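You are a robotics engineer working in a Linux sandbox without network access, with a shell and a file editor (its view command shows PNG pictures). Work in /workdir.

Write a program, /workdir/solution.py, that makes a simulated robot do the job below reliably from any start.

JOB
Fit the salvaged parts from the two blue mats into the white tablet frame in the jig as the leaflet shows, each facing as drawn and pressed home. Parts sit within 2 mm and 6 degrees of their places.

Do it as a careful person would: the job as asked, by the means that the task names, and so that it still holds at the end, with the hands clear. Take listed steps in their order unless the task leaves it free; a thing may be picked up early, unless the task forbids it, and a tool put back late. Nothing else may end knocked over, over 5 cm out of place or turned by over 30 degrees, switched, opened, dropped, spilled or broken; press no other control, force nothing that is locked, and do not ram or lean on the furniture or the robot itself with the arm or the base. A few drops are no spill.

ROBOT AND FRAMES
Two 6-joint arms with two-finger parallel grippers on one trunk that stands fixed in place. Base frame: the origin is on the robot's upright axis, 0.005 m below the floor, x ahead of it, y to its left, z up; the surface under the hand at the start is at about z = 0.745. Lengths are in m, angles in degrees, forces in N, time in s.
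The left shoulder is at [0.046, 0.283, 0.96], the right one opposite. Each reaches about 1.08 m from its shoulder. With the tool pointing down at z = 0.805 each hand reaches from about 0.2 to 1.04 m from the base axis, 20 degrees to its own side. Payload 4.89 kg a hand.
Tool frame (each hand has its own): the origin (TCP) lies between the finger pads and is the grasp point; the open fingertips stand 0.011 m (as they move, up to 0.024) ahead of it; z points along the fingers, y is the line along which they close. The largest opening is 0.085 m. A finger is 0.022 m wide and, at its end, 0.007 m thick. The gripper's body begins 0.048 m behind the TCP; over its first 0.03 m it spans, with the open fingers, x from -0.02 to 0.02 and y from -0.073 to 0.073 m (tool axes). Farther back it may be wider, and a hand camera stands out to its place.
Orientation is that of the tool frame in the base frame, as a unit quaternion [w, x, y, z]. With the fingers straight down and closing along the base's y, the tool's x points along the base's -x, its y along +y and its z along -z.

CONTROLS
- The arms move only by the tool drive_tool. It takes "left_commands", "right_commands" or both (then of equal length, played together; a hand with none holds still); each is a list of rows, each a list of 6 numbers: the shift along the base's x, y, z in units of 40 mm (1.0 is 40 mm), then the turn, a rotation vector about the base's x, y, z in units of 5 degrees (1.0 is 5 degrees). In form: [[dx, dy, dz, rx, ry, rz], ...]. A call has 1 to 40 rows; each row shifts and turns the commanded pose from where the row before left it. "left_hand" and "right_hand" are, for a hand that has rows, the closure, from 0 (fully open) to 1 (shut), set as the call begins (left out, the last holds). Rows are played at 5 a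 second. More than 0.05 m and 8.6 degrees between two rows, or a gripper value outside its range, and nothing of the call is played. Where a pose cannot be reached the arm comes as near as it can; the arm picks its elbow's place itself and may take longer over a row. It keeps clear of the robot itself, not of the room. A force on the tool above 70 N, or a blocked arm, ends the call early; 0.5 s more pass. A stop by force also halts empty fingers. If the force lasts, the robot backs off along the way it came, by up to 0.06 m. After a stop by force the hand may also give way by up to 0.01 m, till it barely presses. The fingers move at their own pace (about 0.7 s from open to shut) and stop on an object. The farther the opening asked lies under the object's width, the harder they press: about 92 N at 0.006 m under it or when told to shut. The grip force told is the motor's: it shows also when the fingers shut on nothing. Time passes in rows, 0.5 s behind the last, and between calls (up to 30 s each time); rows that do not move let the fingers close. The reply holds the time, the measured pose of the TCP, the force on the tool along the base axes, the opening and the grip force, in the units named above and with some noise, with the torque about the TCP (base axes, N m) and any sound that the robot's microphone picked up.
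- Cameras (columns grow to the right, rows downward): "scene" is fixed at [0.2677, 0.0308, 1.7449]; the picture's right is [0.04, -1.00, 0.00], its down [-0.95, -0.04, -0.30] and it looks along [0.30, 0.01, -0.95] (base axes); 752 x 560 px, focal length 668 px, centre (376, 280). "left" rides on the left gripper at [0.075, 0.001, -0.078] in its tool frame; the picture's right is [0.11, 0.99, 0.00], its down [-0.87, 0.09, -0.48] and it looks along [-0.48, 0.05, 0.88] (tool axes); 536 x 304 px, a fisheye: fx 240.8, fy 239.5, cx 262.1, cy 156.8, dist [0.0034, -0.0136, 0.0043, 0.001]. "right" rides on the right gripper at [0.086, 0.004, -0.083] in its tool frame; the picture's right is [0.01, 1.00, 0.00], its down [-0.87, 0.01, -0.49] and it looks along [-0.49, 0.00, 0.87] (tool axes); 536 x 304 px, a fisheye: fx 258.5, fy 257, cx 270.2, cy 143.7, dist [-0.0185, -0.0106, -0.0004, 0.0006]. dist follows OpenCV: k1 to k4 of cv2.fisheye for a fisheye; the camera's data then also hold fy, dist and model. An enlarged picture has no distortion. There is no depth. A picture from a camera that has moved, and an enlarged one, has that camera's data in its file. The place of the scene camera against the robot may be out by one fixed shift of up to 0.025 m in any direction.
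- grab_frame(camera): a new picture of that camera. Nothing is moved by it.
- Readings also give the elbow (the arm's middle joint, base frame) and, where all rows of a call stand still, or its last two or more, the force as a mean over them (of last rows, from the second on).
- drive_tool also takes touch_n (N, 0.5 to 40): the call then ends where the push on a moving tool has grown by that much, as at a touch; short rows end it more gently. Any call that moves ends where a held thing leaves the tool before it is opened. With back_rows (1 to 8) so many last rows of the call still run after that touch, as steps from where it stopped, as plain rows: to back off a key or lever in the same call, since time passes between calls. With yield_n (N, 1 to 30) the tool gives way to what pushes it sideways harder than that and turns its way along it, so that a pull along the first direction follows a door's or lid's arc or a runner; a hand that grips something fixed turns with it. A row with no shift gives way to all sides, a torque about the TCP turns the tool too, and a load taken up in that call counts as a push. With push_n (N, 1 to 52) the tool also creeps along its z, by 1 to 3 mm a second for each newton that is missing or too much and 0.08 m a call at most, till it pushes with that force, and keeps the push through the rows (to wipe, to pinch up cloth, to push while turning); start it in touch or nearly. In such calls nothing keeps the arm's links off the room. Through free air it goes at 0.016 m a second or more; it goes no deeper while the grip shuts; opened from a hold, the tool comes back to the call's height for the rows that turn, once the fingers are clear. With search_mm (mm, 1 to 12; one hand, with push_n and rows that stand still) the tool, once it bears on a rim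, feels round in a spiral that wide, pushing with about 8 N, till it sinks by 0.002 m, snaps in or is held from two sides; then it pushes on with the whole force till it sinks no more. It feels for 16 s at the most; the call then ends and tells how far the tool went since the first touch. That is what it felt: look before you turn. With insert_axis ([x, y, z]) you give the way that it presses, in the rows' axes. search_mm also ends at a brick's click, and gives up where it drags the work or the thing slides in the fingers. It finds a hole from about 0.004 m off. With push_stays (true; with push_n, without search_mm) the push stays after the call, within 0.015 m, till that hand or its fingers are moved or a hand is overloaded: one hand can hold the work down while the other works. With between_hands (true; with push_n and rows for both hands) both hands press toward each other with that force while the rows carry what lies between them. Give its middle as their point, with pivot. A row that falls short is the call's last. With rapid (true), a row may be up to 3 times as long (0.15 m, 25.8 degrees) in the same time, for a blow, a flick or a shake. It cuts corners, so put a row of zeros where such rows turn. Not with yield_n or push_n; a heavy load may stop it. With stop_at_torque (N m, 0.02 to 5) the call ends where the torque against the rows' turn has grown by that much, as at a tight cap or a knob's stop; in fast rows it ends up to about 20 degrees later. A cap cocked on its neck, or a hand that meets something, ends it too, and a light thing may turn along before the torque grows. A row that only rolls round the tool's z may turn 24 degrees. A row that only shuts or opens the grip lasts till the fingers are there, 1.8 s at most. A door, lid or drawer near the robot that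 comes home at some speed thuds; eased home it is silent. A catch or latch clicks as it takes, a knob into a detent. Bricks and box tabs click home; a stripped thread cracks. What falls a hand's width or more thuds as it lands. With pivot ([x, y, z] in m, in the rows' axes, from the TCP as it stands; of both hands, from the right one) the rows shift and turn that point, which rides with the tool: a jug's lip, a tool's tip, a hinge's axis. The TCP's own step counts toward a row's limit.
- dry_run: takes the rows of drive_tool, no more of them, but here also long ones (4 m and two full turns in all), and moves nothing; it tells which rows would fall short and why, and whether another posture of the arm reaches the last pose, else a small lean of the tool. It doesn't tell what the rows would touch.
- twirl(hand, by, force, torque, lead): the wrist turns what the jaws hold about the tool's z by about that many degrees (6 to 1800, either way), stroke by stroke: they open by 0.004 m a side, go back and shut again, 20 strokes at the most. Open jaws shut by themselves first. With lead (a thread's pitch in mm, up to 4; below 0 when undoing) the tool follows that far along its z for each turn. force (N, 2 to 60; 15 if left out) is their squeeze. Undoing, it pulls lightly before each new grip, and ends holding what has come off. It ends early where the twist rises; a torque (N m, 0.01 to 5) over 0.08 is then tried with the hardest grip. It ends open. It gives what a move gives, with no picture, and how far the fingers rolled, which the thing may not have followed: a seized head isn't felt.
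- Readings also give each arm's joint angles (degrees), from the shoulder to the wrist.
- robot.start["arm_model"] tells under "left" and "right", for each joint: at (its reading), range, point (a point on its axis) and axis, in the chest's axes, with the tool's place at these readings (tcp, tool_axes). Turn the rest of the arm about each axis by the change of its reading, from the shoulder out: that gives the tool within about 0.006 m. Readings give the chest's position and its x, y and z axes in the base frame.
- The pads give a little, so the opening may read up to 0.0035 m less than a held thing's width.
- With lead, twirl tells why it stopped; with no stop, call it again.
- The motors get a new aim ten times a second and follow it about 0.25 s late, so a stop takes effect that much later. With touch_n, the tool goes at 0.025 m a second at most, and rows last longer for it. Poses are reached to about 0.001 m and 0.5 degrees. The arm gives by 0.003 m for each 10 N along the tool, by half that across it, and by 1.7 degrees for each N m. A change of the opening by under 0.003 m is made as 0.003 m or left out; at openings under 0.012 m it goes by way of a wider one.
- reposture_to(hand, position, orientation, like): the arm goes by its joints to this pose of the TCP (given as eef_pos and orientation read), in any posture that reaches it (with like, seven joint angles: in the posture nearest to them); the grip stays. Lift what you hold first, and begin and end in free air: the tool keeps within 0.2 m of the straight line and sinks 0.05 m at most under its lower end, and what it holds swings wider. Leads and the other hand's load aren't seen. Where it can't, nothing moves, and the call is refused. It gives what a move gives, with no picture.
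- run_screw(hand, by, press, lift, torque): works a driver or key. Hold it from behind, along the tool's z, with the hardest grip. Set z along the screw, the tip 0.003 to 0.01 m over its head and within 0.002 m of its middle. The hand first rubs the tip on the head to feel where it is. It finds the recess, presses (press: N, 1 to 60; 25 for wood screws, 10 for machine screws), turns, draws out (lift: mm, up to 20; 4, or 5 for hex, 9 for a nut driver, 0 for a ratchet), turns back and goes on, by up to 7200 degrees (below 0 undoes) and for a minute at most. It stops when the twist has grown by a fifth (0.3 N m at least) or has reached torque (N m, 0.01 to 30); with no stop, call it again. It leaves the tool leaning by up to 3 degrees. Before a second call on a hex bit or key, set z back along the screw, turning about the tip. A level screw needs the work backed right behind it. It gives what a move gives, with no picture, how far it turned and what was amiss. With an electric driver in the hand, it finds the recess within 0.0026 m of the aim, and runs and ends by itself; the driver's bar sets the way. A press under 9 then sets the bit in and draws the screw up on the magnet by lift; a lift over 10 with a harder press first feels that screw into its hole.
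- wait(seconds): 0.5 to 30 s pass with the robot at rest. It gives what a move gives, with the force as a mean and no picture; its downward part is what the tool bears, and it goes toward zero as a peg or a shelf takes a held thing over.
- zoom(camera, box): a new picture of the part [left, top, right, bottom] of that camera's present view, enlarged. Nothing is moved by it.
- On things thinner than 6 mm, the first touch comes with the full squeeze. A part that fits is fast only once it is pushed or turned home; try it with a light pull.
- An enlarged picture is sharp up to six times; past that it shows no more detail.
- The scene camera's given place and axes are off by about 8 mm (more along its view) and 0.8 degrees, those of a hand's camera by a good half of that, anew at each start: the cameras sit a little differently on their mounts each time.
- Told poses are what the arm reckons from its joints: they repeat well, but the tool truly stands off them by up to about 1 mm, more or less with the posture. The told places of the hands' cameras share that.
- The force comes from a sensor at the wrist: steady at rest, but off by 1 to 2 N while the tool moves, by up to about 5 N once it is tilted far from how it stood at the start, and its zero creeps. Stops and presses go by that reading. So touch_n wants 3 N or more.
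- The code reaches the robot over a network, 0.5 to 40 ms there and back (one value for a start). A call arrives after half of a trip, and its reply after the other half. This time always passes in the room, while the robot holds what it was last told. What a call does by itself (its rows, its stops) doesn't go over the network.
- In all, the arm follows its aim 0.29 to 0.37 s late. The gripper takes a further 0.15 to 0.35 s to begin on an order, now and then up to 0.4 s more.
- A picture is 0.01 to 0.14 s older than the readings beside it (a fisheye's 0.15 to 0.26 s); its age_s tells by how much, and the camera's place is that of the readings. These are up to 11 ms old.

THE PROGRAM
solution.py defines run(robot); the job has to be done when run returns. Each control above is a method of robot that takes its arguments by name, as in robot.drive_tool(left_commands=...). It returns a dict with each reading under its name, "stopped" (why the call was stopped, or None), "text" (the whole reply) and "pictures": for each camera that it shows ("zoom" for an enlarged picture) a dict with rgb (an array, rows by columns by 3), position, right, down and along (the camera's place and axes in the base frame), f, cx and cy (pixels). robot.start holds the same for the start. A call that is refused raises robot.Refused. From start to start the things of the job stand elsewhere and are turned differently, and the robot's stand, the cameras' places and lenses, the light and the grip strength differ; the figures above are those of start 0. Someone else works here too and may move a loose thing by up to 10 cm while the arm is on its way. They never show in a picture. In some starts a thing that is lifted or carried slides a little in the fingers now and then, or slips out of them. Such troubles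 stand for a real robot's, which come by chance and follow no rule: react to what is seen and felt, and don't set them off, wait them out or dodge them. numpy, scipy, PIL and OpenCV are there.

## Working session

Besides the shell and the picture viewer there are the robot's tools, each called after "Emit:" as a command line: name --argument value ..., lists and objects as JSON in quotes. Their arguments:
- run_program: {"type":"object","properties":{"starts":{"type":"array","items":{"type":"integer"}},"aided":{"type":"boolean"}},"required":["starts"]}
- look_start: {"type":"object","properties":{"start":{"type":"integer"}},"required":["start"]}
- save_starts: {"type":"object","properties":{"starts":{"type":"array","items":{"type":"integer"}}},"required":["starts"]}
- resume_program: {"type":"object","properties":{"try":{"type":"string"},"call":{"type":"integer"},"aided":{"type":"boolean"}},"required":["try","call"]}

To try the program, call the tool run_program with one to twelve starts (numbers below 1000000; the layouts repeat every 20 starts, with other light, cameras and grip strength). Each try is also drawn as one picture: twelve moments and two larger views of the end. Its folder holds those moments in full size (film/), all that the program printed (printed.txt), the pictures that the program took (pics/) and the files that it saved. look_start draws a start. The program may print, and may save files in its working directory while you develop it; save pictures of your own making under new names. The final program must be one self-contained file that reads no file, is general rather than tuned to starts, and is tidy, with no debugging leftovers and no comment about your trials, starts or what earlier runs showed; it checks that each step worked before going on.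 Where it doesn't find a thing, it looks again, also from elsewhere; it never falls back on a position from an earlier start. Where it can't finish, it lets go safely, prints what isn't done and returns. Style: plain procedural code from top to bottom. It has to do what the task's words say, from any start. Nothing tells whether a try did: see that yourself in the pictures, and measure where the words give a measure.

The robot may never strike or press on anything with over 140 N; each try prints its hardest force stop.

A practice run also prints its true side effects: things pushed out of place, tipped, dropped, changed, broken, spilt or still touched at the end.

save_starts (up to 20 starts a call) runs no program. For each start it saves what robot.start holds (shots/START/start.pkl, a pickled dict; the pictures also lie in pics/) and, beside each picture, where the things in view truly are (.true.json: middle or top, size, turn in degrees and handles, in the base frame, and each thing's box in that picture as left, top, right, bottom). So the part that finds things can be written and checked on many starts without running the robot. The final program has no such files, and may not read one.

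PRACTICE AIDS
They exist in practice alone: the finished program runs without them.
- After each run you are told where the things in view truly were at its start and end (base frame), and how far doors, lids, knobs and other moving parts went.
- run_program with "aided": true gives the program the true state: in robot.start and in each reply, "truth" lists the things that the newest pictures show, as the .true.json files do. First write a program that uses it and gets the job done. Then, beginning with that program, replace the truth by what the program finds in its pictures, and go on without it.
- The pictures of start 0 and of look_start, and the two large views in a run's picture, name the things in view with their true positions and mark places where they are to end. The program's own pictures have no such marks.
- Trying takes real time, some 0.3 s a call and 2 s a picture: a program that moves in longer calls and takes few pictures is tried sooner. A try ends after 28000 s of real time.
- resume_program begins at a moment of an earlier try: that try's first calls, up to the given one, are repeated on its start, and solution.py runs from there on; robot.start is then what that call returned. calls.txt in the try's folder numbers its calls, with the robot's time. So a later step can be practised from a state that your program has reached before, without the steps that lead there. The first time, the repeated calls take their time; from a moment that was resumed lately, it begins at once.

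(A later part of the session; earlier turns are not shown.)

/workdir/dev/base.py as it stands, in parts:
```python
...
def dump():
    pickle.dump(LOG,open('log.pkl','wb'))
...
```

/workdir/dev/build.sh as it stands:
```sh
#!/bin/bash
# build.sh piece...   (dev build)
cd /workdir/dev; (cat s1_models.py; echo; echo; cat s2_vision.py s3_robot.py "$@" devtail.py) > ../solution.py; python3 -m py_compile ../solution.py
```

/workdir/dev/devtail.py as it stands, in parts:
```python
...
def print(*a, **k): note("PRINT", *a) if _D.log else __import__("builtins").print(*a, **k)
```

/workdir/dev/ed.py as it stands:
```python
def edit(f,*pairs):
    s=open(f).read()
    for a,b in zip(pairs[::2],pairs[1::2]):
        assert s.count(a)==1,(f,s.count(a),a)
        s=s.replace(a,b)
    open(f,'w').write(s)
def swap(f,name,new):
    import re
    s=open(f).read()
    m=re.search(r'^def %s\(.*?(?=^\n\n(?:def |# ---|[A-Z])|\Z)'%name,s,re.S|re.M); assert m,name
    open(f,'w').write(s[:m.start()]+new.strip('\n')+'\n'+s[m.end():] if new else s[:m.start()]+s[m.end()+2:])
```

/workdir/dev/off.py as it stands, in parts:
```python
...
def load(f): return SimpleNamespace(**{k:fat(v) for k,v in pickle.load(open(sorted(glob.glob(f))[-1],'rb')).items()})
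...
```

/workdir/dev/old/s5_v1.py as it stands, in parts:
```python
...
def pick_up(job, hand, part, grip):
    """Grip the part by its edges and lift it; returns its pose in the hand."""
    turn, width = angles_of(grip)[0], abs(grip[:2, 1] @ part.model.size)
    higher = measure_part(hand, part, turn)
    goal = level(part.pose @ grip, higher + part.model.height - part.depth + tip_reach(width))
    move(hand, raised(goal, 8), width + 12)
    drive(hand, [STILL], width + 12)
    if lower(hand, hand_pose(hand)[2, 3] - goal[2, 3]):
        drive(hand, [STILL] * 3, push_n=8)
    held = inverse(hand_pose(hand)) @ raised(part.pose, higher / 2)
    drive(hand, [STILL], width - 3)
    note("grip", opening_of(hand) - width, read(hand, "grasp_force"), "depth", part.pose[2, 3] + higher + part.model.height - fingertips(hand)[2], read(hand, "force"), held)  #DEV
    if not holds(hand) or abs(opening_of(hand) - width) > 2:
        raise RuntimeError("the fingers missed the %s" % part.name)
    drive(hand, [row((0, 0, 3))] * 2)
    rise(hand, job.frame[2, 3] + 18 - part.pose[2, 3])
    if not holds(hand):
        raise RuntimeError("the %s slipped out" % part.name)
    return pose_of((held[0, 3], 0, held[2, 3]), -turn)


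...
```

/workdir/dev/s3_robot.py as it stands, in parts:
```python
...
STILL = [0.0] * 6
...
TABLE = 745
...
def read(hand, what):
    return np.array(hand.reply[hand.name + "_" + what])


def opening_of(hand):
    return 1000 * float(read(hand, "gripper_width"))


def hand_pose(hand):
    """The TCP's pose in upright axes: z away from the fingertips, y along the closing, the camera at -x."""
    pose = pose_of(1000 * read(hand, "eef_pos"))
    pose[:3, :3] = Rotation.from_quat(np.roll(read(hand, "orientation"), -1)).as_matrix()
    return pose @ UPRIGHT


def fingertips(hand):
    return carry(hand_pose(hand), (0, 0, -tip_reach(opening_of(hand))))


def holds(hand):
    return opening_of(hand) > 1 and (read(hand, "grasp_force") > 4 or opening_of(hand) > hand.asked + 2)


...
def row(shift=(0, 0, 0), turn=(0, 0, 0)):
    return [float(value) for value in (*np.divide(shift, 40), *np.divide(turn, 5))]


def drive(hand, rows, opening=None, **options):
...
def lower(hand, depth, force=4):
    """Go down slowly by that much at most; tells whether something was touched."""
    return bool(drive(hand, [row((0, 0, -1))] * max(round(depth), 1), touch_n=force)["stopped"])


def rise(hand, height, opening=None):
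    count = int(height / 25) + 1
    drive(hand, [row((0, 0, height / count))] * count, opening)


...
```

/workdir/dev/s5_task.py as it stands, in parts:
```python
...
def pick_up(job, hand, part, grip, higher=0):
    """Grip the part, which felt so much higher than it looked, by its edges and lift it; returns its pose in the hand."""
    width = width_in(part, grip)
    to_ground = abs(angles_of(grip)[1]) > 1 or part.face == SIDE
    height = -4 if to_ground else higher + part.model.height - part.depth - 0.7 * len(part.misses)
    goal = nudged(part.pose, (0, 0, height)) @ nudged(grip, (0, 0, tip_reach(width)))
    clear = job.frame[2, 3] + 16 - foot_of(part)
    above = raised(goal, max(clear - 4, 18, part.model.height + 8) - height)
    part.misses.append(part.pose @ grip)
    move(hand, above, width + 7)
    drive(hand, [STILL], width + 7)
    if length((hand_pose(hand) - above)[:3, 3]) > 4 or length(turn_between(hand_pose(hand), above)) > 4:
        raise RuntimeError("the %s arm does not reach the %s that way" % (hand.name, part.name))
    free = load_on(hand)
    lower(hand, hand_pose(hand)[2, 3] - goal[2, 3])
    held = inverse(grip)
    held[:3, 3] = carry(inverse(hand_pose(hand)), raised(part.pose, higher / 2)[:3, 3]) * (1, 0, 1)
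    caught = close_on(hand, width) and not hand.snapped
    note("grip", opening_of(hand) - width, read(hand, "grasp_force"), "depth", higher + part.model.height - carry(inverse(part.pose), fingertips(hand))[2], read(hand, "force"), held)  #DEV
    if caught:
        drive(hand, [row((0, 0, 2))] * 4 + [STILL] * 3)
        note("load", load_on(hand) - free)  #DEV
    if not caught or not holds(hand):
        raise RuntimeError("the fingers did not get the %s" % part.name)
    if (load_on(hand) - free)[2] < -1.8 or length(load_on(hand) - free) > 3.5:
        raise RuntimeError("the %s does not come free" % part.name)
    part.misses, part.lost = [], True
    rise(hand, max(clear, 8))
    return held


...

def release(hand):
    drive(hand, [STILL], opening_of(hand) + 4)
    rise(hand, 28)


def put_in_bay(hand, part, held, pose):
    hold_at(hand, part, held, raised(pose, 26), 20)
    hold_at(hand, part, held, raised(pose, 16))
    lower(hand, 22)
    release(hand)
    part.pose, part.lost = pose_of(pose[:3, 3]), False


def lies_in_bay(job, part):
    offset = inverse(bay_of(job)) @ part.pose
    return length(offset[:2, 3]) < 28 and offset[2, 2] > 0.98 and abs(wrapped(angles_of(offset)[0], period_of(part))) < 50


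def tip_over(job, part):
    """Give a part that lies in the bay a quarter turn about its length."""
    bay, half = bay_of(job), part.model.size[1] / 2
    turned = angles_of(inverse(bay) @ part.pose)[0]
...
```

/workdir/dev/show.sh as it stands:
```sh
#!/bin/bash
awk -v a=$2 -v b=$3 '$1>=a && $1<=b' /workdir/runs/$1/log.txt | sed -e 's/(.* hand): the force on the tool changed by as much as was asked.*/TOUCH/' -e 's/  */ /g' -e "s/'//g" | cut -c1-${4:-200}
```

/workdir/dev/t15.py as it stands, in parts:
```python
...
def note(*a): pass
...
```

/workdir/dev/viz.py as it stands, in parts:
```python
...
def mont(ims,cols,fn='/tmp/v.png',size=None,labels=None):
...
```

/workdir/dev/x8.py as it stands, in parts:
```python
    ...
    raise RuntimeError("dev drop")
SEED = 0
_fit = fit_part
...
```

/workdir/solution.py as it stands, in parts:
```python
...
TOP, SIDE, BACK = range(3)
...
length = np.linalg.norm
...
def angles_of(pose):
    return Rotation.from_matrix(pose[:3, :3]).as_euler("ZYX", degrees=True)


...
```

Emit:
run_program --starts '[141,127,155]' --aided true

```text
start 141: the program ran to its end; ended at 1267 s after 862 calls; force stops 0; side effects: none; picture: runs/026_start141/film.png
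truly, at the start (base frame, m): flat tablet battery middle [0.715, 0.561, 0.757], turned -103.0 degrees; flat tablet battery middle [0.707, 0.466, 0.757], turned -79.0 degrees; black tablet speaker middle [0.521, 0.514, 0.757], turned -86.0 degrees; black tablet speaker middle [0.8, -0.007, 0.756], turned -9.0 degrees; green main board middle [0.599, 0.515, 0.757], turned 121.0 degrees; teal charging board middle [0.517, 0.569, 0.756], turned 154.0 degrees; long shield can middle [0.73, -0.017, 0.755], turned 66.0 degrees; square shield can middle [0.747, -0.068, 0.755], turned 117.0 degrees; orange flex link middle [0.662, -0.034, 0.755], turned -109.0 degrees; white headphone jack middle [0.592, -0.045, 0.757], turned 112.0 degrees; gold aerial block middle [0.75, -0.13, 0.756], turned -80.0 degrees; camera module middle [0.675, -0.119, 0.757], turned -79.0 degrees; red buzzer motor middle [0.605, -0.118, 0.756], turned -79.0 degrees; narrow blue board middle [0.817, -0.095, 0.755], turned -96.0 degrees; grey side key middle [0.517, 0.455, 0.757], turned -90.0 degrees; white battery middle [0.655, -0.37, 0.757], turned -84.0 degrees
truly, at the end (base frame, m): flat tablet battery middle [0.715, 0.561, 0.757], turned -103.0 degrees; flat tablet battery middle [0.707, 0.466, 0.757], turned -79.0 degrees; black tablet speaker middle [0.521, 0.514, 0.757], turned -86.0 degrees; black tablet speaker middle [0.803, -0.005, 0.756], turned -9.0 degrees; green main board middle [0.599, 0.515, 0.757], turned 121.0 degrees; teal charging board middle [0.517, 0.569, 0.756], turned 154.0 degrees; long shield can middle [0.734, -0.015, 0.755], turned 66.0 degrees; square shield can middle [0.712, 0.182, 0.758], turned 90.0 degrees; orange flex link middle [0.665, -0.033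, 0.755], turned -109.0 degrees; white headphone jack middle [0.595, -0.044, 0.757], turned 112.0 degrees; gold aerial block middle [0.753, -0.128, 0.756], turned -80.0 degrees; camera module middle [0.679, -0.118, 0.757], turned -79.0 degrees; red buzzer motor middle [0.609, -0.116, 0.756], turned -79.0 degrees; narrow blue board middle [0.705, 0.231, 0.758], turned -91.0 degrees; grey side key middle [0.517, 0.455, 0.757], turned -90.0 degrees; blue charging lead middle [0.546, 0.679, 0.745]

start 127: the program ran to its end; ended at 1440 s after 849 calls; force stops 0; side effects: none; picture: runs/026_start127/film.png
truly, at the start (base frame, m): flat tablet battery middle [0.661, -0.111, 0.744], turned 129.0 degrees; flat tablet battery middle [0.692, -0.215, 0.744], turned 122.0 degrees; black tablet speaker middle [0.653, 0.433, 0.745], turned -23.0 degrees; black tablet speaker middle [0.505, -0.215, 0.745], turned -50.0 degrees; green main board middle [0.579, -0.202, 0.744], turned -68.0 degrees; teal charging board middle [0.481, -0.164, 0.744], turned -165.0 degrees; long shield can middle [0.577, 0.431, 0.744], turned 90.0 degrees; square shield can middle [0.578, 0.372, 0.744], turned -95.0 degrees; orange flex link middle [0.508, 0.42, 0.744], turned -86.0 degrees; white headphone jack middle [0.441, 0.417, 0.745], turned -100.0 degrees; gold aerial block middle [0.586, 0.313, 0.744], turned -86.0 degrees; camera module middle [0.515, 0.334, 0.745], turned 80.0 degrees; red buzzer motor middle [0.452, 0.344, 0.745], turned -85.0 degrees; narrow blue board middle [0.657, 0.335, 0.744], turned -67.0 degrees; grey side key middle [0.52, -0.279, 0.745], turned 107.0 degrees; blue parts mat middle [0.546, 0.373, 0.737], turned -86.0 degrees
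truly, at the end (base frame, m): flat tablet battery middle [0.661, -0.111, 0.744], turned 129.0 degrees; flat tablet battery middle [0.692, -0.215, 0.744], turned 122.0 degrees; black tablet speaker middle [0.653, 0.433, 0.745], turned -23.0 degrees; black tablet speaker middle [0.505, -0.215, 0.745], turned -50.0 degrees; green main board middle [0.579, -0.202, 0.744], turned -68.0 degrees; teal charging board middle [0.481, -0.164, 0.744], turned -165.0 degrees; long shield can middle [0.577, 0.431, 0.744], turned 90.0 degrees; square shield can middle [0.63, 0.176, 0.746], turned 177.0 degrees; orange flex link middle [0.508, 0.42, 0.744], turned -86.0 degrees; white headphone jack middle [0.441, 0.417, 0.745], turned -100.0 degrees; gold aerial block middle [0.586, 0.313, 0.744], turned -86.0 degrees; camera module middle [0.515, 0.334, 0.745], turned 80.0 degrees; red buzzer motor middle [0.452, 0.344, 0.745], turned -85.0 degrees; narrow blue board middle [0.627, 0.175, 0.749], turned -89.0 degrees; grey side key middle [0.52, -0.279, 0.745], turned 107.0 degrees; blue charging lead middle [0.465, 0.602, 0.735]

start 155: the program ran to its end; ended at 1766 s after 1020 calls; force stops 0; side effects: none; picture: runs/026_start155/film.png
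truly, at the start (base frame, m): flat tablet battery middle [0.658, 0.499, 0.759], turned 85.0 degrees; flat tablet battery middle [0.681, 0.4, 0.759], turned -87.0 degrees; black tablet speaker middle [0.482, 0.489, 0.759], turned 120.0 degrees; black tablet speaker middle [0.718, -0.196, 0.759], turned -29.0 degrees; green main board middle [0.565, 0.433, 0.759], turned -97.0 degrees; teal charging board middle [0.488, 0.429, 0.758], turned -2.0 degrees; long shield can middle [0.667, -0.153, 0.758], turned 42.0 degrees; square shield can middle [0.631, -0.21, 0.758], turned 33.0 degrees; orange flex link middle [0.595, -0.13, 0.758], turned -112.0 degrees; white headphone jack middle [0.54, -0.1, 0.759], turned 52.0 degrees; gold aerial block middle [0.607, -0.258, 0.758], turned 85.0 degrees; camera module middle [0.56, -0.208, 0.76], turned 49.0 degrees; red buzzer motor middle [0.511, -0.171, 0.759], turned 53.0 degrees; narrow blue board middle [0.675, -0.276, 0.758], turned -117.0 degrees; grey side key middle [0.5, 0.363, 0.759], turned -102.0 degrees; blue parts mat middle [0.605, -0.19, 0.751], turned -117.0 degrees
truly, at the end (base frame, m): flat tablet battery middle [0.658, 0.499, 0.759], turned 85.0 degrees; flat tablet battery middle [0.681, 0.4, 0.759], turned -87.0 degrees; black tablet speaker middle [0.482, 0.489, 0.759], turned 120.0 degrees; black tablet speaker middle [0.717, -0.198, 0.759], turned -30.0 degrees; green main board middle [0.565, 0.433, 0.759], turned -97.0 degrees; teal charging board middle [0.488, 0.429, 0.758], turned -2.0 degrees; long shield can middle [0.666, -0.154, 0.758], turned 42.0 degrees; square shield can middle [0.426, 0.355, 0.747], turned -132.0 degrees; orange flex link middle [0.594, -0.131, 0.758], turned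 -112.0 degrees; white headphone jack middle [0.54, -0.1, 0.759], turned 52.0 degrees; gold aerial block middle [0.605, -0.259, 0.758], turned 85.0 degrees; camera module middle [0.558, -0.209, 0.76], turned 49.0 degrees; red buzzer motor middle [0.51, -0.171, 0.759], turned 53.0 degrees; narrow blue board middle [0.533, 0.549, 0.751], turned 109.0 degrees; blue charging lead middle [0.512, 0.593, 0.748]; white battery middle [0.545, -0.436, 0.759], turned -86.0 degrees
```

```bash
cd /workdir/dev; cat > a.py <<'E'
import glob,collections
for f in sorted(glob.glob('../runs/026*/log.txt')):
    R=collections.defaultdict(list)
    for l in open(f):
        w=l.split()
        if len(w)>3 and w[2]=='EXP': R[tuple(w[3:7])].append('%s%.1f/%.0f/%.1f'%('+' if w[7]=='1' else 'X',float(w[8]),float(w[9]),float(w[10])))
    print(f)
    ks=[k[1:] for k in R if k[0]=='square']
    for k in ks: print('  ',' '.join(k).ljust(9),' '.join(R[('square',)+k]).ljust(40),'|',' '.join(R.get(('narrow',)+k,[])))
E
python3 a.py; grep -h "ERR\|STOP" ../runs/026_start155/log.txt | cut -c1-150 | head
```

```text
../runs/026_start127/log.txt
   0 0 3     +0.3/2/0.4 +0.3/1/0.5 +0.4/2/0.5         | +0.4/1/0.0 +0.3/1/0.3 +0.2/1/0.4
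   0 1 3     +0.2/3/0.3 +0.4/3/0.5 +0.2/4/0.3         | +0.2/4/0.4 +0.1/3/0.6 +0.3/3/0.2
   0 2 3     +0.2/5/0.3 +0.3/5/0.5 +0.3/5/0.6         | +0.2/5/0.5 +0.3/5/0.5 +0.1/4/0.2
   0 4 3     +0.3/10/0.4 +0.1/10/0.4 +0.1/9/0.4       | +0.2/8/0.5 +0.1/9/0.3 +0.4/9/0.4
   0 0 1.500 X0.3/2/0.4 X0.1/1/0.2 X0.4/2/0.5         | X0.1/0/0.3 X0.2/2/0.4 +0.3/2/0.3
   0 2 1.500 X0.2/5/0.3 +0.1/6/0.2 +0.2/5/0.3         | X0.3/5/0.4 +-0.0/5/0.4 +0.3/5/0.3
   0 -1 3    X1.4/0/2.5 X1.2/0/2.3 X1.5/1/2.5         | +1.1/1/0.6 +1.2/0/0.6 +1.2/-0/0.8
   4 0 3     X0.3/2/2.6 +0.2/1/0.2 +0.4/1/0.6         | +0.2/1/0.4 +0.3/1/0.2 +0.3/1/0.2
   10 0 3    +0.3/1/0.5 +0.1/2/0.2 +0.3/2/0.4         | +0.5/2/0.5 +0.3/2/0.4 +0.2/1/0.4
   25 0 3    +0.3/2/0.3 +0.3/3/0.4 +0.2/2/0.3         | +0.1/2/0.1 +0.2/2/0.3 +0.1/2/0.5
   10 2 3    +0.1/6/0.2 +0.1/6/0.3 +0.3/6/0.3         | +0.1/6/0.3 +0.0/6/0.3 +-0.0/6/0.2
../runs/026_start141/log.txt
   0 0 3     +-0.2/1/-0.1 +-0.3/1/-0.2 +-0.3/1/-0.2   | +-0.2/1/-0.3 +-0.4/1/-0.4 +-0.5/1/-0.2
   0 1 3     +-0.4/3/-0.3 +-0.3/3/-0.1 +-0.6/3/-0.3   | +-0.3/7/-0.1 +-0.4/3/-0.3 +-0.4/3/-0.2
   0 2 3     +-0.4/4/-0.2 +-0.3/5/-0.1 +-0.4/4/-0.2   | +-0.4/4/-0.1 +-0.5/5/-0.3 +-0.5/5/-0.4
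   0 4 3     +-0.6/9/-0.3 +-0.4/9/-0.5 +-0.6/9/-0.3   | +-0.5/9/-0.2 +-0.6/9/-0.4 +-0.5/9/-0.4
   0 0 1.500 +-0.5/1/-0.3 +-0.0/1/0.1 +-0.3/2/-0.2    | +-0.3/1/-0.3 +-0.4/2/-0.4 +-0.2/1/-0.3
   0 2 1.500 +-0.4/4/-0.2 +-0.5/5/-0.3 +-0.3/4/-0.2   | +-0.2/5/-0.0 +-0.3/5/-0.2 +-0.6/7/-0.3
   0 -1 3    X0.7/0/1.9 X0.8/0/2.0 X0.9/0/1.9         | +0.9/0/0.4 +0.8/1/0.2 +0.8/0/0.1
   4 0 3     X-0.5/1/1.9 X-0.4/1/1.8 X-0.2/1/2.3      | +-0.2/1/-0.2 +-0.4/1/-0.4 +-0.5/4/-0.5
   10 0 3    +-0.1/1/0.0 +-0.5/1/-0.3 +-0.3/1/-0.3    | +-0.4/1/-0.3 +-0.5/1/-0.6 +-0.3/1/-0.2
   25 0 3    +-0.3/0/-0.2 +-0.2/1/-0.1 +-0.2/0/-0.1   | +-0.4/0/-0.3 +-0.5/1/-0.5 +-0.4/1/-0.2
   10 2 3    +-0.5/5/-0.4 +-0.5/4/-0.3 +-0.6/5/-0.4   | +-0.4/4/-0.1 +-0.5/5/-0.3 +-0.5/4/-0.4
../runs/026_start155/log.txt
   0 0 3     X-0.4/1/1.7 X-5.2/1/-5.6 X-6.0/-0/-6.3   | +-0.6/0/-0.5 +-0.4/0/-0.4 X-0.4/1/-0.6
   0 1 3     +-0.7/3/-0.5 X-7.0/-0/-7.3 X-7.8/-0/-8.1 | +-0.8/2/-0.6 +-0.8/3/-0.6 X-1.3/2/-1.9
   0 2 3     +-0.8/5/-0.6 X-8.3/0/-8.6 X-7.9/-0/-8.1  | +-0.9/4/-0.3 +-0.8/4/-0.4 X-2.2/4/-2.0
   0 4 3     +-13.9/11/-13.9 X-9.9/-0/-10.2 X-10.6/-0/-10.8 | +-0.9/8/-0.7 +-0.9/8/-0.5 X-2.1/9/-2.0
   0 0 1.500 X-6.5/-0/-6.8 X-6.8/-0/-7.2 X-6.2/0/-6.5 | +-0.7/0/-0.6 +-0.7/1/-0.6 X-2.2/0/-2.1
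   0 2 1.500 X-7.6/-0/-7.9 X-7.8/-0/-8.2 X-8.4/-0/-8.7 | +-0.9/4/-0.3 +-0.8/4/-0.5 X-2.2/4/-2.0
   0 -1 3    X-5.7/-0/-6.0 X-5.0/0/-5.3 X-5.6/-0/-5.9 | +0.4/-0/-0.1 +0.3/-1/-0.0 X-0.9/-1/-1.5
   4 0 3     X-5.7/-0/-5.9 X-6.1/-0/-6.4 X-5.2/0/-6.0 | +-0.7/1/-0.7 X-9.4/-0/-9.9 X-5.5/-1/-6.1
   10 0 3    X-6.4/-0/-6.7 X-5.0/-0/-5.4 X-5.8/-1/-6.2 | +-0.6/0/-0.4 X-1.9/0/-2.5 X-2.0/0/-1.9
   25 0 3    X-5.7/-1/-6.1 X-6.2/-1/-6.5 X-5.4/-0/-5.7 | +-0.7/1/-0.5 X-2.2/1/-2.1 X-4.0/0/-4.6
   10 2 3    X-7.4/-0/-7.7 X-8.2/-0/-8.5 X-7.7/-1/-8.0 | +-0.7/4/-0.3 X-7.1/1/-7.7 X-7.0/0/-7.5
```

```bash
cd /workdir/dev; n=$(grep "EXP square 0 2 3" ../runs/026_start155/log.txt | head -1 | cut -d' ' -f1); ./show.sh 026_start155 $((n-3)) $((n+32)) 150 | grep -v "examine [12]" | cut -c1-150 | head -40; n=$(grep "EXP narrow 0 -1 3" ../runs/026_start155/log.txt | sed -n 2p | cut -d' ' -f1); echo; ./show.sh 026_start155 $((n-2)) $((n+8)) 150
```

```text
111 212 . l 12 {touch_n: 4} [654.5 94.3 782.9] [0. 0. 0.6] w 24.1 g 0 stopped in row 11 TOUCH
112 214 . l 3 [654.5 94.3 782.8] [-1.2 0.4 4.8] w 24.1 g 0 
113 215 . l 1 {left_hand: 0.84} [654.7 94.1 783.3] [-1.7 0.3 5.3] w 16.6 g 24 
114 216 . l 5 [654.5 94.2 786.5] [-0.4 0.1 -0.3] w 16.6 g 24 
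114 216 EXP square 0 2 3 1 -0.798 4.800 -0.551 24.5 -0.199 0
115 218 . l 3 {touch_n: 4} [654.5 94. 784.1] [-0.4 0.1 -0.3] w 16.6 g 24 
116 219 . l 1 {left_hand: 0.74} [654.5 94.1 784.2] [-0.4 0. -0.2] w 21.5 g 0 
117 220 . l 2 [654.2 93.9 812. ] [-0.1 0.4 -1.3] w 21.5 g 0 
118 222 . l 5 {left_hand: 0.0} [691.9 91.2 835.6] [-0.1 0.3 0.2] w 85.1 g 0 
119 222 see 0.103 <-7.72 4.63 -4.00 | 3.52 0.00 -0.00>
120 224 . l 3 {left_hand: 0.0} [690.2 90.1 847.1] [-0.2 -0.1 0. ] w 85.1 g 0 
122 231 . l 10 {left_hand: 0.0} [660. 96.6 853.1] [ 0.2 0.2 -0.7] w 85.1 g 0 
124 235 . l 16 {left_hand: 0.0} [653.8 88.2 853. ] [-0.3 -0.2 -0.1] w 85.1 g 0 
125 235 examine 0 0.217 0.214 -1 <669.70 75.00 772.86 | -176.84 0.00 0.00>
126 240 . l 15 [400.7 503.8 945.4] [-0.7 -0.5 -0.2] w 85.1 g 0 heard: thud
127 244 . r 16 {right_hand: 0.0} [ 638.5 -45.8 1092.2] [-0.9 -1.1 0.2] w 84.7 g 0 
130 248 . r 10 {right_hand: 0.0} [ 654.1 -207.8 830. ] [-0.8 -0.6 1. ] w 84.7 g 0 
131 248 examine - 0.094 [ 631.01 -210.63 752.9 ]
132 261 . r 13 [ 399.6 -503.7 945. ] [-0.1 -0.3 0.8] w 84.7 g 0 
133 265 . l 15 {left_hand: 0.0} [ 645. 82.6 1039.4] [-0.8 0.4 -0.6] w 85.1 g 0 
137 265 search square shield can [654.17 93.85 759.68] 0.866 <724.85 234.45 748.68 | -177.05 -0.05 0.10>
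138 272 . l 9 {left_hand: 0.0} [762.1 231.2 839.2] [-0.4 0.2 0.3] w 85.1 g 0 
140 279 . l 10 {left_hand: 0.0} [730.9 235.4 846.1] [-0.6 -0.1 -0.2] w 85.1 g 0 
142 283 . l 16 {left_hand: 0.0} [725. 228.5 846.2] [-0.5 0.3 -0.5] w 85.1 g 0 
143 283 examine 0 0.503 0.442 0 <714.29 219.71 759.90 | -86.72 0.00 0.00>
144 288 . l 10 {left_hand: 0.0} [ 629.8 84. 1039.1] [ 0. 0.2 -0.4] w 85.1 g 0 

743 1217 . l 3 [648.8 95.7 783.5] [-0.9 -0.3 -0.7] w 30.7 g 0 
744 1218 . l 1 {left_hand: 0.75} [648.8 95.7 783.6] [-0.9 -0.2 -0.7] w 24.4 g 20 
745 1219 . l 4 [648.8 95.6 788.1] [-0.9 -0.7 -1. ] w 24.4 g 20 
745 1219 EXP narrow 0 -1 3 1 0.307 -0.700 -0.026 19.5 0.134 0
746 1220 . l 3 {touch_n: 4} [648.7 95.9 784.4] [-1. -0.5 -0.6] w 24.4 g 20 
747 1222 . l 1 {left_hand: 0.66} [648.8 95.9 784.3] [-1.1 -0.6 -0.4] w 29.2 g 0 
748 1223 . l 2 [648.5 95.7 812.9] [-1.2 -0.1 -0.9] w 29.2 g 0 
749 1224 . l 5 {left_hand: 0.0} [686.5 93.1 835.2] [-0.6 -0.3 -0.5] w 85.1 g 0 
750 1224 see 0.000 <-0.00 0.00 0.00 | 0.00 0.00 0.00>
751 1226 . l 3 {left_hand: 0.0} [686.9 92.4 846.8] [-0.7 -0.3 -0.7] w 85.1 g 0 
753 1235 . l 10 {left_hand: 0.0} [655. 97.2 853.7] [-1.5 -0.4 -0.9] w 85.1 g 0 
```

```bash
cd /workdir/dev; ls ../runs/026_start155/k01[12]* ../runs/026_start155/k07[56]*; ./show.sh 026_start155 754 775 130 | grep -v "examine [12]" | head; cat > a.py <<'E'
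exec(open('/workdir/dev/off.py').read())
ims=[]
for f in ('k0119','k0125','k0750','k0756'):
    d=load('../runs/026_start155/%s*'%f); ims+=[v.image for v in d.views[:1]]
mont(ims,4,size=(330,330))
E
python3 a.py; ls ../runs/026_start155/film
```

```text
../runs/026_start155/k0119_see_square_shield_can.pkl
../runs/026_start155/k0125_examine_square_shield_can.pkl
../runs/026_start155/k0129_change_square_shield_can.pkl
../runs/026_start155/k0750_see_narrow_board.pkl
../runs/026_start155/k0756_examine_narrow_board.pkl
../runs/026_start155/k0760_change_narrow_board.pkl
../runs/026_start155/k0766_examine_narrow_board.pkl
755 1239 . l 16 {left_hand: 0.0} [649.1 88.4 853.8] [-0.7 0.2 -0.6] w 85.1 g 0 
756 1239 examine 0 0.019 0.079 0.200 <626.57 116.76 762.52 | 93.12 -0.66 50.47>
757 1244 . l 15 [399.6 504.2 944.8] [-1. -0.6 -1.3] w 85.1 g 0 
758 1248 . r 16 {right_hand: 0.0} [ 663.5 -78.4 1092.3] [-0.5 -1.7 0.1] w 85.1 g 0 
761 1253 . r 11 {right_hand: 0.0} [ 697.7 -274.7 831.4] [-0.4 -1.1 0.4] w 85.1 g 0 
763 1267 . r 10 {right_hand: 0.0} [ 669.7 -279.9 832.7] [-0.3 -0.5 -0.2] w 85.1 g 0 
765 1271 . r 16 {right_hand: 0.0} [ 675.6 -270.9 833.8] [-0.5 -1.2 0. ] w 85.1 g 0 
766 1271 examine 0 0.282 0.475 0.200 <673.36 -275.47 753.57 | -120.46 -10.54 -6.57>
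767 1276 . r 12 [ 399.4 -504.3 944.6] [ 0.2 -0.6 0.3] w 85.1 g 0 heard: thud
768 1279 . l 15 {left_hand: 0.0} [ 640.5 84.5 1039.5] [-1.3 0. -0.7] w 85.1 g 0 
00_0s.png
01_40s.png
02_120s.png
03_172s.png
04_279s.png
05_405s.png
06_620s.png
07_848s.png
08_1047s.png
09_1223s.png
10_1512s.png
11_1766s.png
```

View /tmp/v.png

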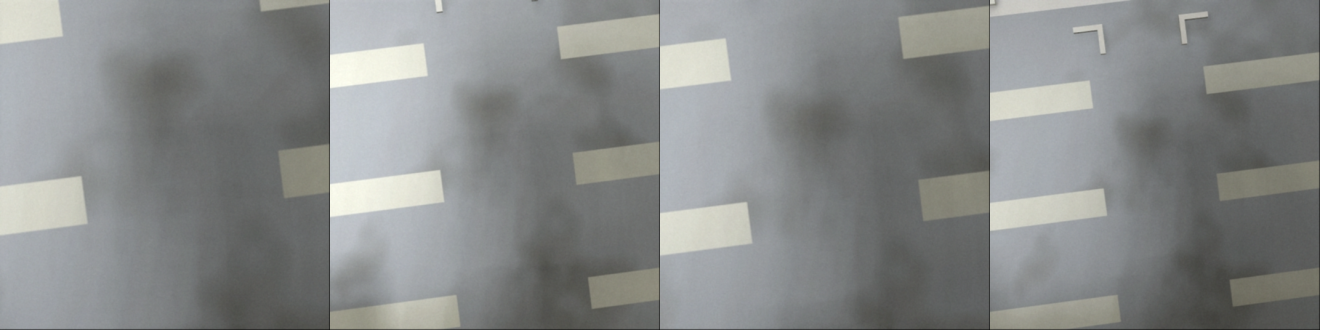

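```bash
cd /workdir/dev; python3 -c "
import cv2
im=cv2.imread('../runs/026_start155/film/09_1223s.png'); print(im.shape)"; ls ../runs/026_start155/pics | head -5; ls ../runs/026_start155/pics | wc -l
```

```text
(400, 640, 3)
000_left.json
000_left.png
000_right.json
000_right.png
000_scene.json
422
```

View /workdir/runs/026_start155/film/09_1223s.png

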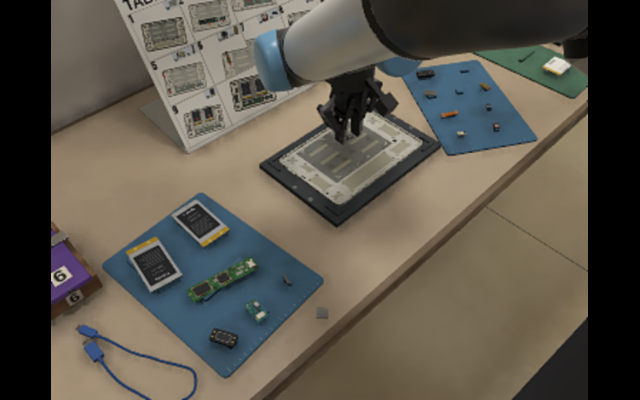

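```bash
cd /workdir/dev; grep -H "thud" ../runs/0*/log.txt | cut -c9-130 | sed 's/  */ /g'; python3 - <<'E'
import json,glob
for f in sorted(glob.glob('/workdir/runs/026_start155/pics/*.json'))[3:6]: print(f)
E
```

```text
017_start40/log.txt:268 424 . l 10 [666. 161.5 808.2] [0.6 0.2 0.5] w 0.0 g 41 heard: thud / stopped in row 6 (left h
022_start111/log.txt:1263 3140 . l 2 [690.1 130.8 839.1] [-0.3 -0.4 -0.6] w 0.0 g 51 heard: thud, thud, thud, thud / s
023_start127/log.txt:73 178 . r 12 {'right_hand': 0.0} [ 653.5 0.7 1089.1] [-0.3 -0.3 -1.6] w 85.2 g 0 heard: thud
023_start127/log.txt:176 339 . r 16 {'right_hand': 0.0} [ 629.6 -37. 1090.7] [-0.2 -1. -1. ] w 85.2 g 0 heard: thud,
023_start127/log.txt:180 348 . l 22 {'left_hand': 0.0} [ 535.8 -254. 814.5] [0.1 0.4 1.2] w 85.2 g 0 heard: thud
023_start127/log.txt:190 368 . l 16 {'left_hand': 0.0} [ 572.8 215.9 1079.2] [ 0.1 -0.4 1.1] w 85.2 g 0 heard: thud
023_start127/log.txt:246 445 . l 13 {'left_hand': 0.0} [ 610.5 203.3 1080.6] [-0.6 -0.5 0.4] w 84.8 g 0 heard: thud
023_start127/log.txt:268 486 . l 21 {'left_hand': 0.0} [ 525.2 -215.8 813.6] [-0.7 0.3 1. ] w 85.2 g 0 heard: thud
023_start127/log.txt:318 590 . l 1 {'left_hand': 0.45} [401.3 504.5 864.5] [-0.3 -0.5 0.7] w 47.2 g 0 heard: thud
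023_start133/log.txt:65 139 . r 11 [ 399.3 -503.9 945.6] [-0.1 -0.4 -0.4] w 37.1 g 0 heard: thud / stopped in row 11 
025_start127/log.txt:850 1718 . l 13 {'left_hand': 0.0} [ 559.9 141.5 1011.6] [0.3 0.4 0.2] w 84.8 g 0 heard: thud
026_start155/log.txt:126 240 . l 15 [400.7 503.8 945.4] [-0.7 -0.5 -0.2] w 85.1 g 0 heard: thud
026_start155/log.txt:767 1276 . r 12 [ 399.4 -504.3 944.6] [ 0.2 -0.6 0.3] w 85.1 g 0 heard: thud
/workdir/runs/026_start155/pics/004_left.json
/workdir/runs/026_start155/pics/005_zoom.json
/workdir/runs/026_start155/pics/006_zoom.json
```

```bash
cd /workdir/dev; cat > x11.py <<'E'

def run(robot):
    import pickle
    out = []
    def snap(tag):
        r = robot.grab_frame(camera="left"); out.append(r["pictures"]["left"]["rgb"])
        note(tag, r["left_eef_pos"], r["left_gripper_width"], [t for t in r["truth"] if "square" in t["name"]])
    snap("a")
    out.append(robot.zoom(camera="left", box=[190, 60, 350, 200])["pictures"]["zoom"]["rgb"])
    for i in range(4):
        r = robot.wait(seconds=8); snap("w")
    pickle.dump(out, open("o.pkl", "wb"))
E
./build.sh x11.py
```

```text
(no output)
```

Emit:
resume_program --try "026_start155" --call 117 --aided true

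```text
start 155: the program ran to its end; ended at 220 s after 1 calls; force stops 0; side effects: tb shield square is still touched; picture: runs/027_start155/film.png
truly, at the start (base frame, m): flat tablet battery middle [0.658, 0.499, 0.759], turned 85.0 degrees; flat tablet battery middle [0.681, 0.4, 0.759], turned -87.0 degrees; black tablet speaker middle [0.482, 0.489, 0.759], turned 120.0 degrees; black tablet speaker middle [0.718, -0.196, 0.759], turned -29.0 degrees; green main board middle [0.565, 0.433, 0.759], turned -97.0 degrees; teal charging board middle [0.488, 0.429, 0.758], turned -2.0 degrees; long shield can middle [0.667, -0.153, 0.758], turned 42.0 degrees; square shield can middle [0.631, -0.21, 0.758], turned 33.0 degrees; orange flex link middle [0.595, -0.13, 0.758], turned -112.0 degrees; white headphone jack middle [0.54, -0.1, 0.759], turned 52.0 degrees; gold aerial block middle [0.607, -0.258, 0.758], turned 85.0 degrees; camera module middle [0.56, -0.208, 0.76], turned 49.0 degrees; red buzzer motor middle [0.511, -0.171, 0.759], turned 53.0 degrees; narrow blue board middle [0.675, -0.276, 0.758], turned -117.0 degrees; grey side key middle [0.5, 0.363, 0.759], turned -102.0 degrees; blue parts mat middle [0.605, -0.19, 0.751], turned -117.0 degrees
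truly, at the end (base frame, m): flat tablet battery middle [0.658, 0.499, 0.759], turned 85.0 degrees; flat tablet battery middle [0.681, 0.4, 0.759], turned -87.0 degrees; black tablet speaker middle [0.482, 0.489, 0.759], turned 120.0 degrees; black tablet speaker middle [0.717, -0.198, 0.759], turned -30.0 degrees; green main board middle [0.565, 0.433, 0.759], turned -97.0 degrees; teal charging board middle [0.488, 0.429, 0.758], turned -2.0 degrees; long shield can middle [0.666, -0.154, 0.758], turned 42.0 degrees; square shield can middle [0.654, 0.091, 0.789], turned 0.0 degrees; orange flex link middle [0.594, -0.131, 0.758], turned -112.0 degrees; white headphone jack middle [0.54, -0.1, 0.759], turned 52.0 degrees; gold aerial block middle [0.605, -0.259, 0.758], turned 85.0 degrees; camera module middle [0.558, -0.209, 0.76], turned 49.0 degrees; red buzzer motor middle [0.51, -0.171, 0.759], turned 53.0 degrees; narrow blue board middle [0.672, -0.278, 0.758], turned -118.0 degrees; grey side key middle [0.5, 0.363, 0.759], turned -102.0 degrees; bare tablet frame middle [0.639, 0.095, 0.761], turned -87.0 degrees
```

```bash
cd /workdir/dev; cat > a.py <<'E'
import glob,re
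import numpy as np
for f in sorted(glob.glob('../runs/0*/log.txt')):
    o=[];part=''
    for l in open(f):
        w=l.split()
        if len(w)<4: continue
        if w[2]=='=====': part=w[3]
        if w[2]=='seen' and 'moved' in l:
            p=[float(x) for x in re.findall(r'<([^>]*)>',l)[-1].replace('|','').split()]
            if np.hypot(p[0],p[1])>6: o.append('%s@%s:%.0f,%.0f'%(part,w[0],np.hypot(p[0],p[1]),p[2]))
        if 'not where' in l and 'ERR' in l: o.append('%s@%s:GONE'%(part,w[0]))
        if w[2]=='frame' and w[3]=='again': o.append('FA@'+w[0])
    if o: print(f[8:-8],' '.join(o[:9]))
E
python3 a.py; ls ../runs/025_start124 | grep -v "^k"
```

```text
017_start42 FA@288 camera@294:GONE
017_start46 charging@64:GONE
022_start100 camera@645:GONE buzzer@891:GONE
022_start102 FA@509 FA@556 FA@592 FA@628 FA@664 FA@700 FA@736 FA@772 FA@808
022_start105 side@1511:GONE
022_start108 buzzer@1170:7,-1 narrow@1482:7,0 speaker@1543:8,-2 FA@1669 FA@1790 battery@2029:GONE
022_start111 long@1367:43,69 long@1407:74,115 FA@1569 headphone@1832:GONE FA@1994 FA@2058 FA@2168 FA@2232 headphone@2248:GONE
023_start124 aerial@252:10,-1 narrow@288:14,-1 speaker@350:11,-1
025_start124 headphone@469:9,-6 aerial@952:6,-1
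025_start127 long@522:GONE flex@657:11,0 headphone@720:10,0 camera@1236:11,-0 FA@1291 aerial@1312:GONE buzzer@1403:9,1 narrow@1462:11,1 speaker@1797:GONE
025_start141 headphone@669:GONE buzzer@1384:14,-1 speaker@1774:GONE
calls.txt
film
film.png
log.txt
pics
printed.txt
solution.py
```

```bash
cd /workdir/dev; ./show.sh 017_start46 40 100 140 | grep -E "spot charg|see|search|ERR|=====" | head -12; echo; ./show.sh 017_start42 40 330 140 | grep -E "spot camera|search|ERR|again" | head;  ./show.sh 017_start42 280 330 140 | grep -E "=====|seen|frame" | head
```

```text
44 74 spot charging board 0.767 <675.59 -213.85 749.77 | 90.61 0.22 0.06>
45 107 ===== charging board right 0.608 -179.441
47 111 see 0.807 <-0.34 -0.19 -0.41 | -0.28 0.24 -0.67>
49 113 see 0.826 <0.65 -0.50 -0.29 | 0.10 0.04 -0.06>
49 113 seen <675.70 -213.87 750.03 | 90.32 0.00 0.00> moved <-0.03 -0.11 0.26 | -0.28 0.00 0.00>
60 132 ERR the right arm was stopped: stopped in row 24 (right hand): the held thing left the tool; the commanded pose is now the measured o
62 134 ===== charging board right 0.325 -179.441
64 140 see 0.029 <-6.15 -8.09 4.29 | 3.49 0.04 -0.02>
64 140 ERR the charging board is not where it was
71 146 search charging board [ 675.7 -213.87 750.03] 0.790 <607.44 -72.34 750.71 | -118.64 -0.74 1.59> 0.232
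76 163 search charging board [664.27 -94.34 750.52] 0.814 <607.38 -73.31 750.40 | -118.50 1.17 0.10> 0.242
82 178 search charging board [652.84 25.2 751. ] 0.747 <607.40 -73.60 755.61 | -118.75 -0.20 0.54> 0.303

48 71 spot camera module 0.909 <486.20 -361.64 747.14 | -91.13 0.15 -0.26>
288 432 frame again None
288 432 ERR the frame is not to be seen
294 443 ERR the camera module is not where it was
301 448 search camera module [ 486.89 -361.88 744.83] 0.372 <551.89 -367.99 751.97 | -89.72 -0.48 0.32> 0.478
306 457 search camera module [ 539.88 -181.87 748.64] 0.294 <687.11 -271.95 752.75 | 158.53 -0.35 0.19> 0.370
311 465 search camera module [592.88 -1.86 752.46] 0.718 <631.74 115.79 750.92 | 105.26 0.28 0.44> 0.130
316 474 search camera module [ 506.58 -277.11 741.87] 0.266 <552.66 -366.84 751.49 | 169.05 -0.16 -0.00> 0.495
321 482 search camera module [ 518.52 -370.66 741.87] 0.327 <552.45 -368.23 751.85 | 91.09 0.30 -0.61> 0.474
326 491 search camera module [ 669.95 -351.33 741.87] 0.349 <558.23 -367.09 743.38 | 89.15 -0.23 0.36> 0.534
286 430 frame 0.838 <-0.18 -0.05 1.28 | -0.05 0.22 -0.03>
288 432 frame 0.795 <-0.32 -0.01 0.11 | 0.04 -0.08 0.01>
288 432 frame again None
288 432 ERR the frame is not to be seen
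292 440 ===== camera module right -1.105 -74.959
```

```bash
cd /workdir/dev; cat > a.py <<'E'
from ed import *
swap('s5_task.py','release','')
swap('s3_robot.py','let_go','''
def release(hand):
    """Open and rise. A light part may cling to a pad, so feel for it and set it down again."""
    for _ in range(4):
        drive(hand, [STILL], opening_of(hand) + 4)
        rise(hand, 28)
        drive(hand, [STILL], opening_of(hand) - 8)
        if not holds(hand):
            return
        note("ERR clings")  #DEV
        lower(hand, 30)


def let_go(hand):
    """Put down whatever the hand holds, right where it is, and get clear of the work."""
    if holds(hand):
        lower(hand, 40) or lower(hand, 40)
        release(hand)
    if fingertips(hand)[2] < TABLE + 65:
        rise(hand, TABLE + 70 - fingertips(hand)[2])
''')
edit('s5_task.py',
'''    to_ground = abs(angles_of(grip)[1]) > 1 or part.face == SIDE
''','''    off_stand = length((part.pose - part.home)[:3, 3] / (15, 15, 4)) > 1
    to_ground = abs(angles_of(grip)[1]) > 1 or part.face == SIDE or off_stand and part.model.height < 4.3
''',
'''    lower(hand, hand_pose(hand)[2, 3] - goal[2, 3])
''','''    if lower(hand, hand_pose(hand)[2, 3] - goal[2, 3]):
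        drive(hand, [row((0, 0, -2)), STILL])
''',
'''drive(hand, [row((0, 0, 2))] * 4 + [STILL] * 3)''','''drive(hand, [row((0, 0, 2))] * 5 + [STILL] * 3)''',
'''    rise(hand, max(clear, 8))
''','''    rise(hand, max(clear - 2, 6))
''')
E
python3 a.py; sed -i 's/^SEED = 0/SEED = 1/' x8.py; ./build.sh s4_survey.py s5_task.py x8.py; sed -n '/^def release/,/^def stitched/p' ../solution.py | head -5
```

```text
def release(hand):
    """Open and rise. A light part may cling to a pad, so feel for it and set it down again."""
    for _ in range(4):
        drive(hand, [STILL], opening_of(hand) + 4)
        rise(hand, 28)
```

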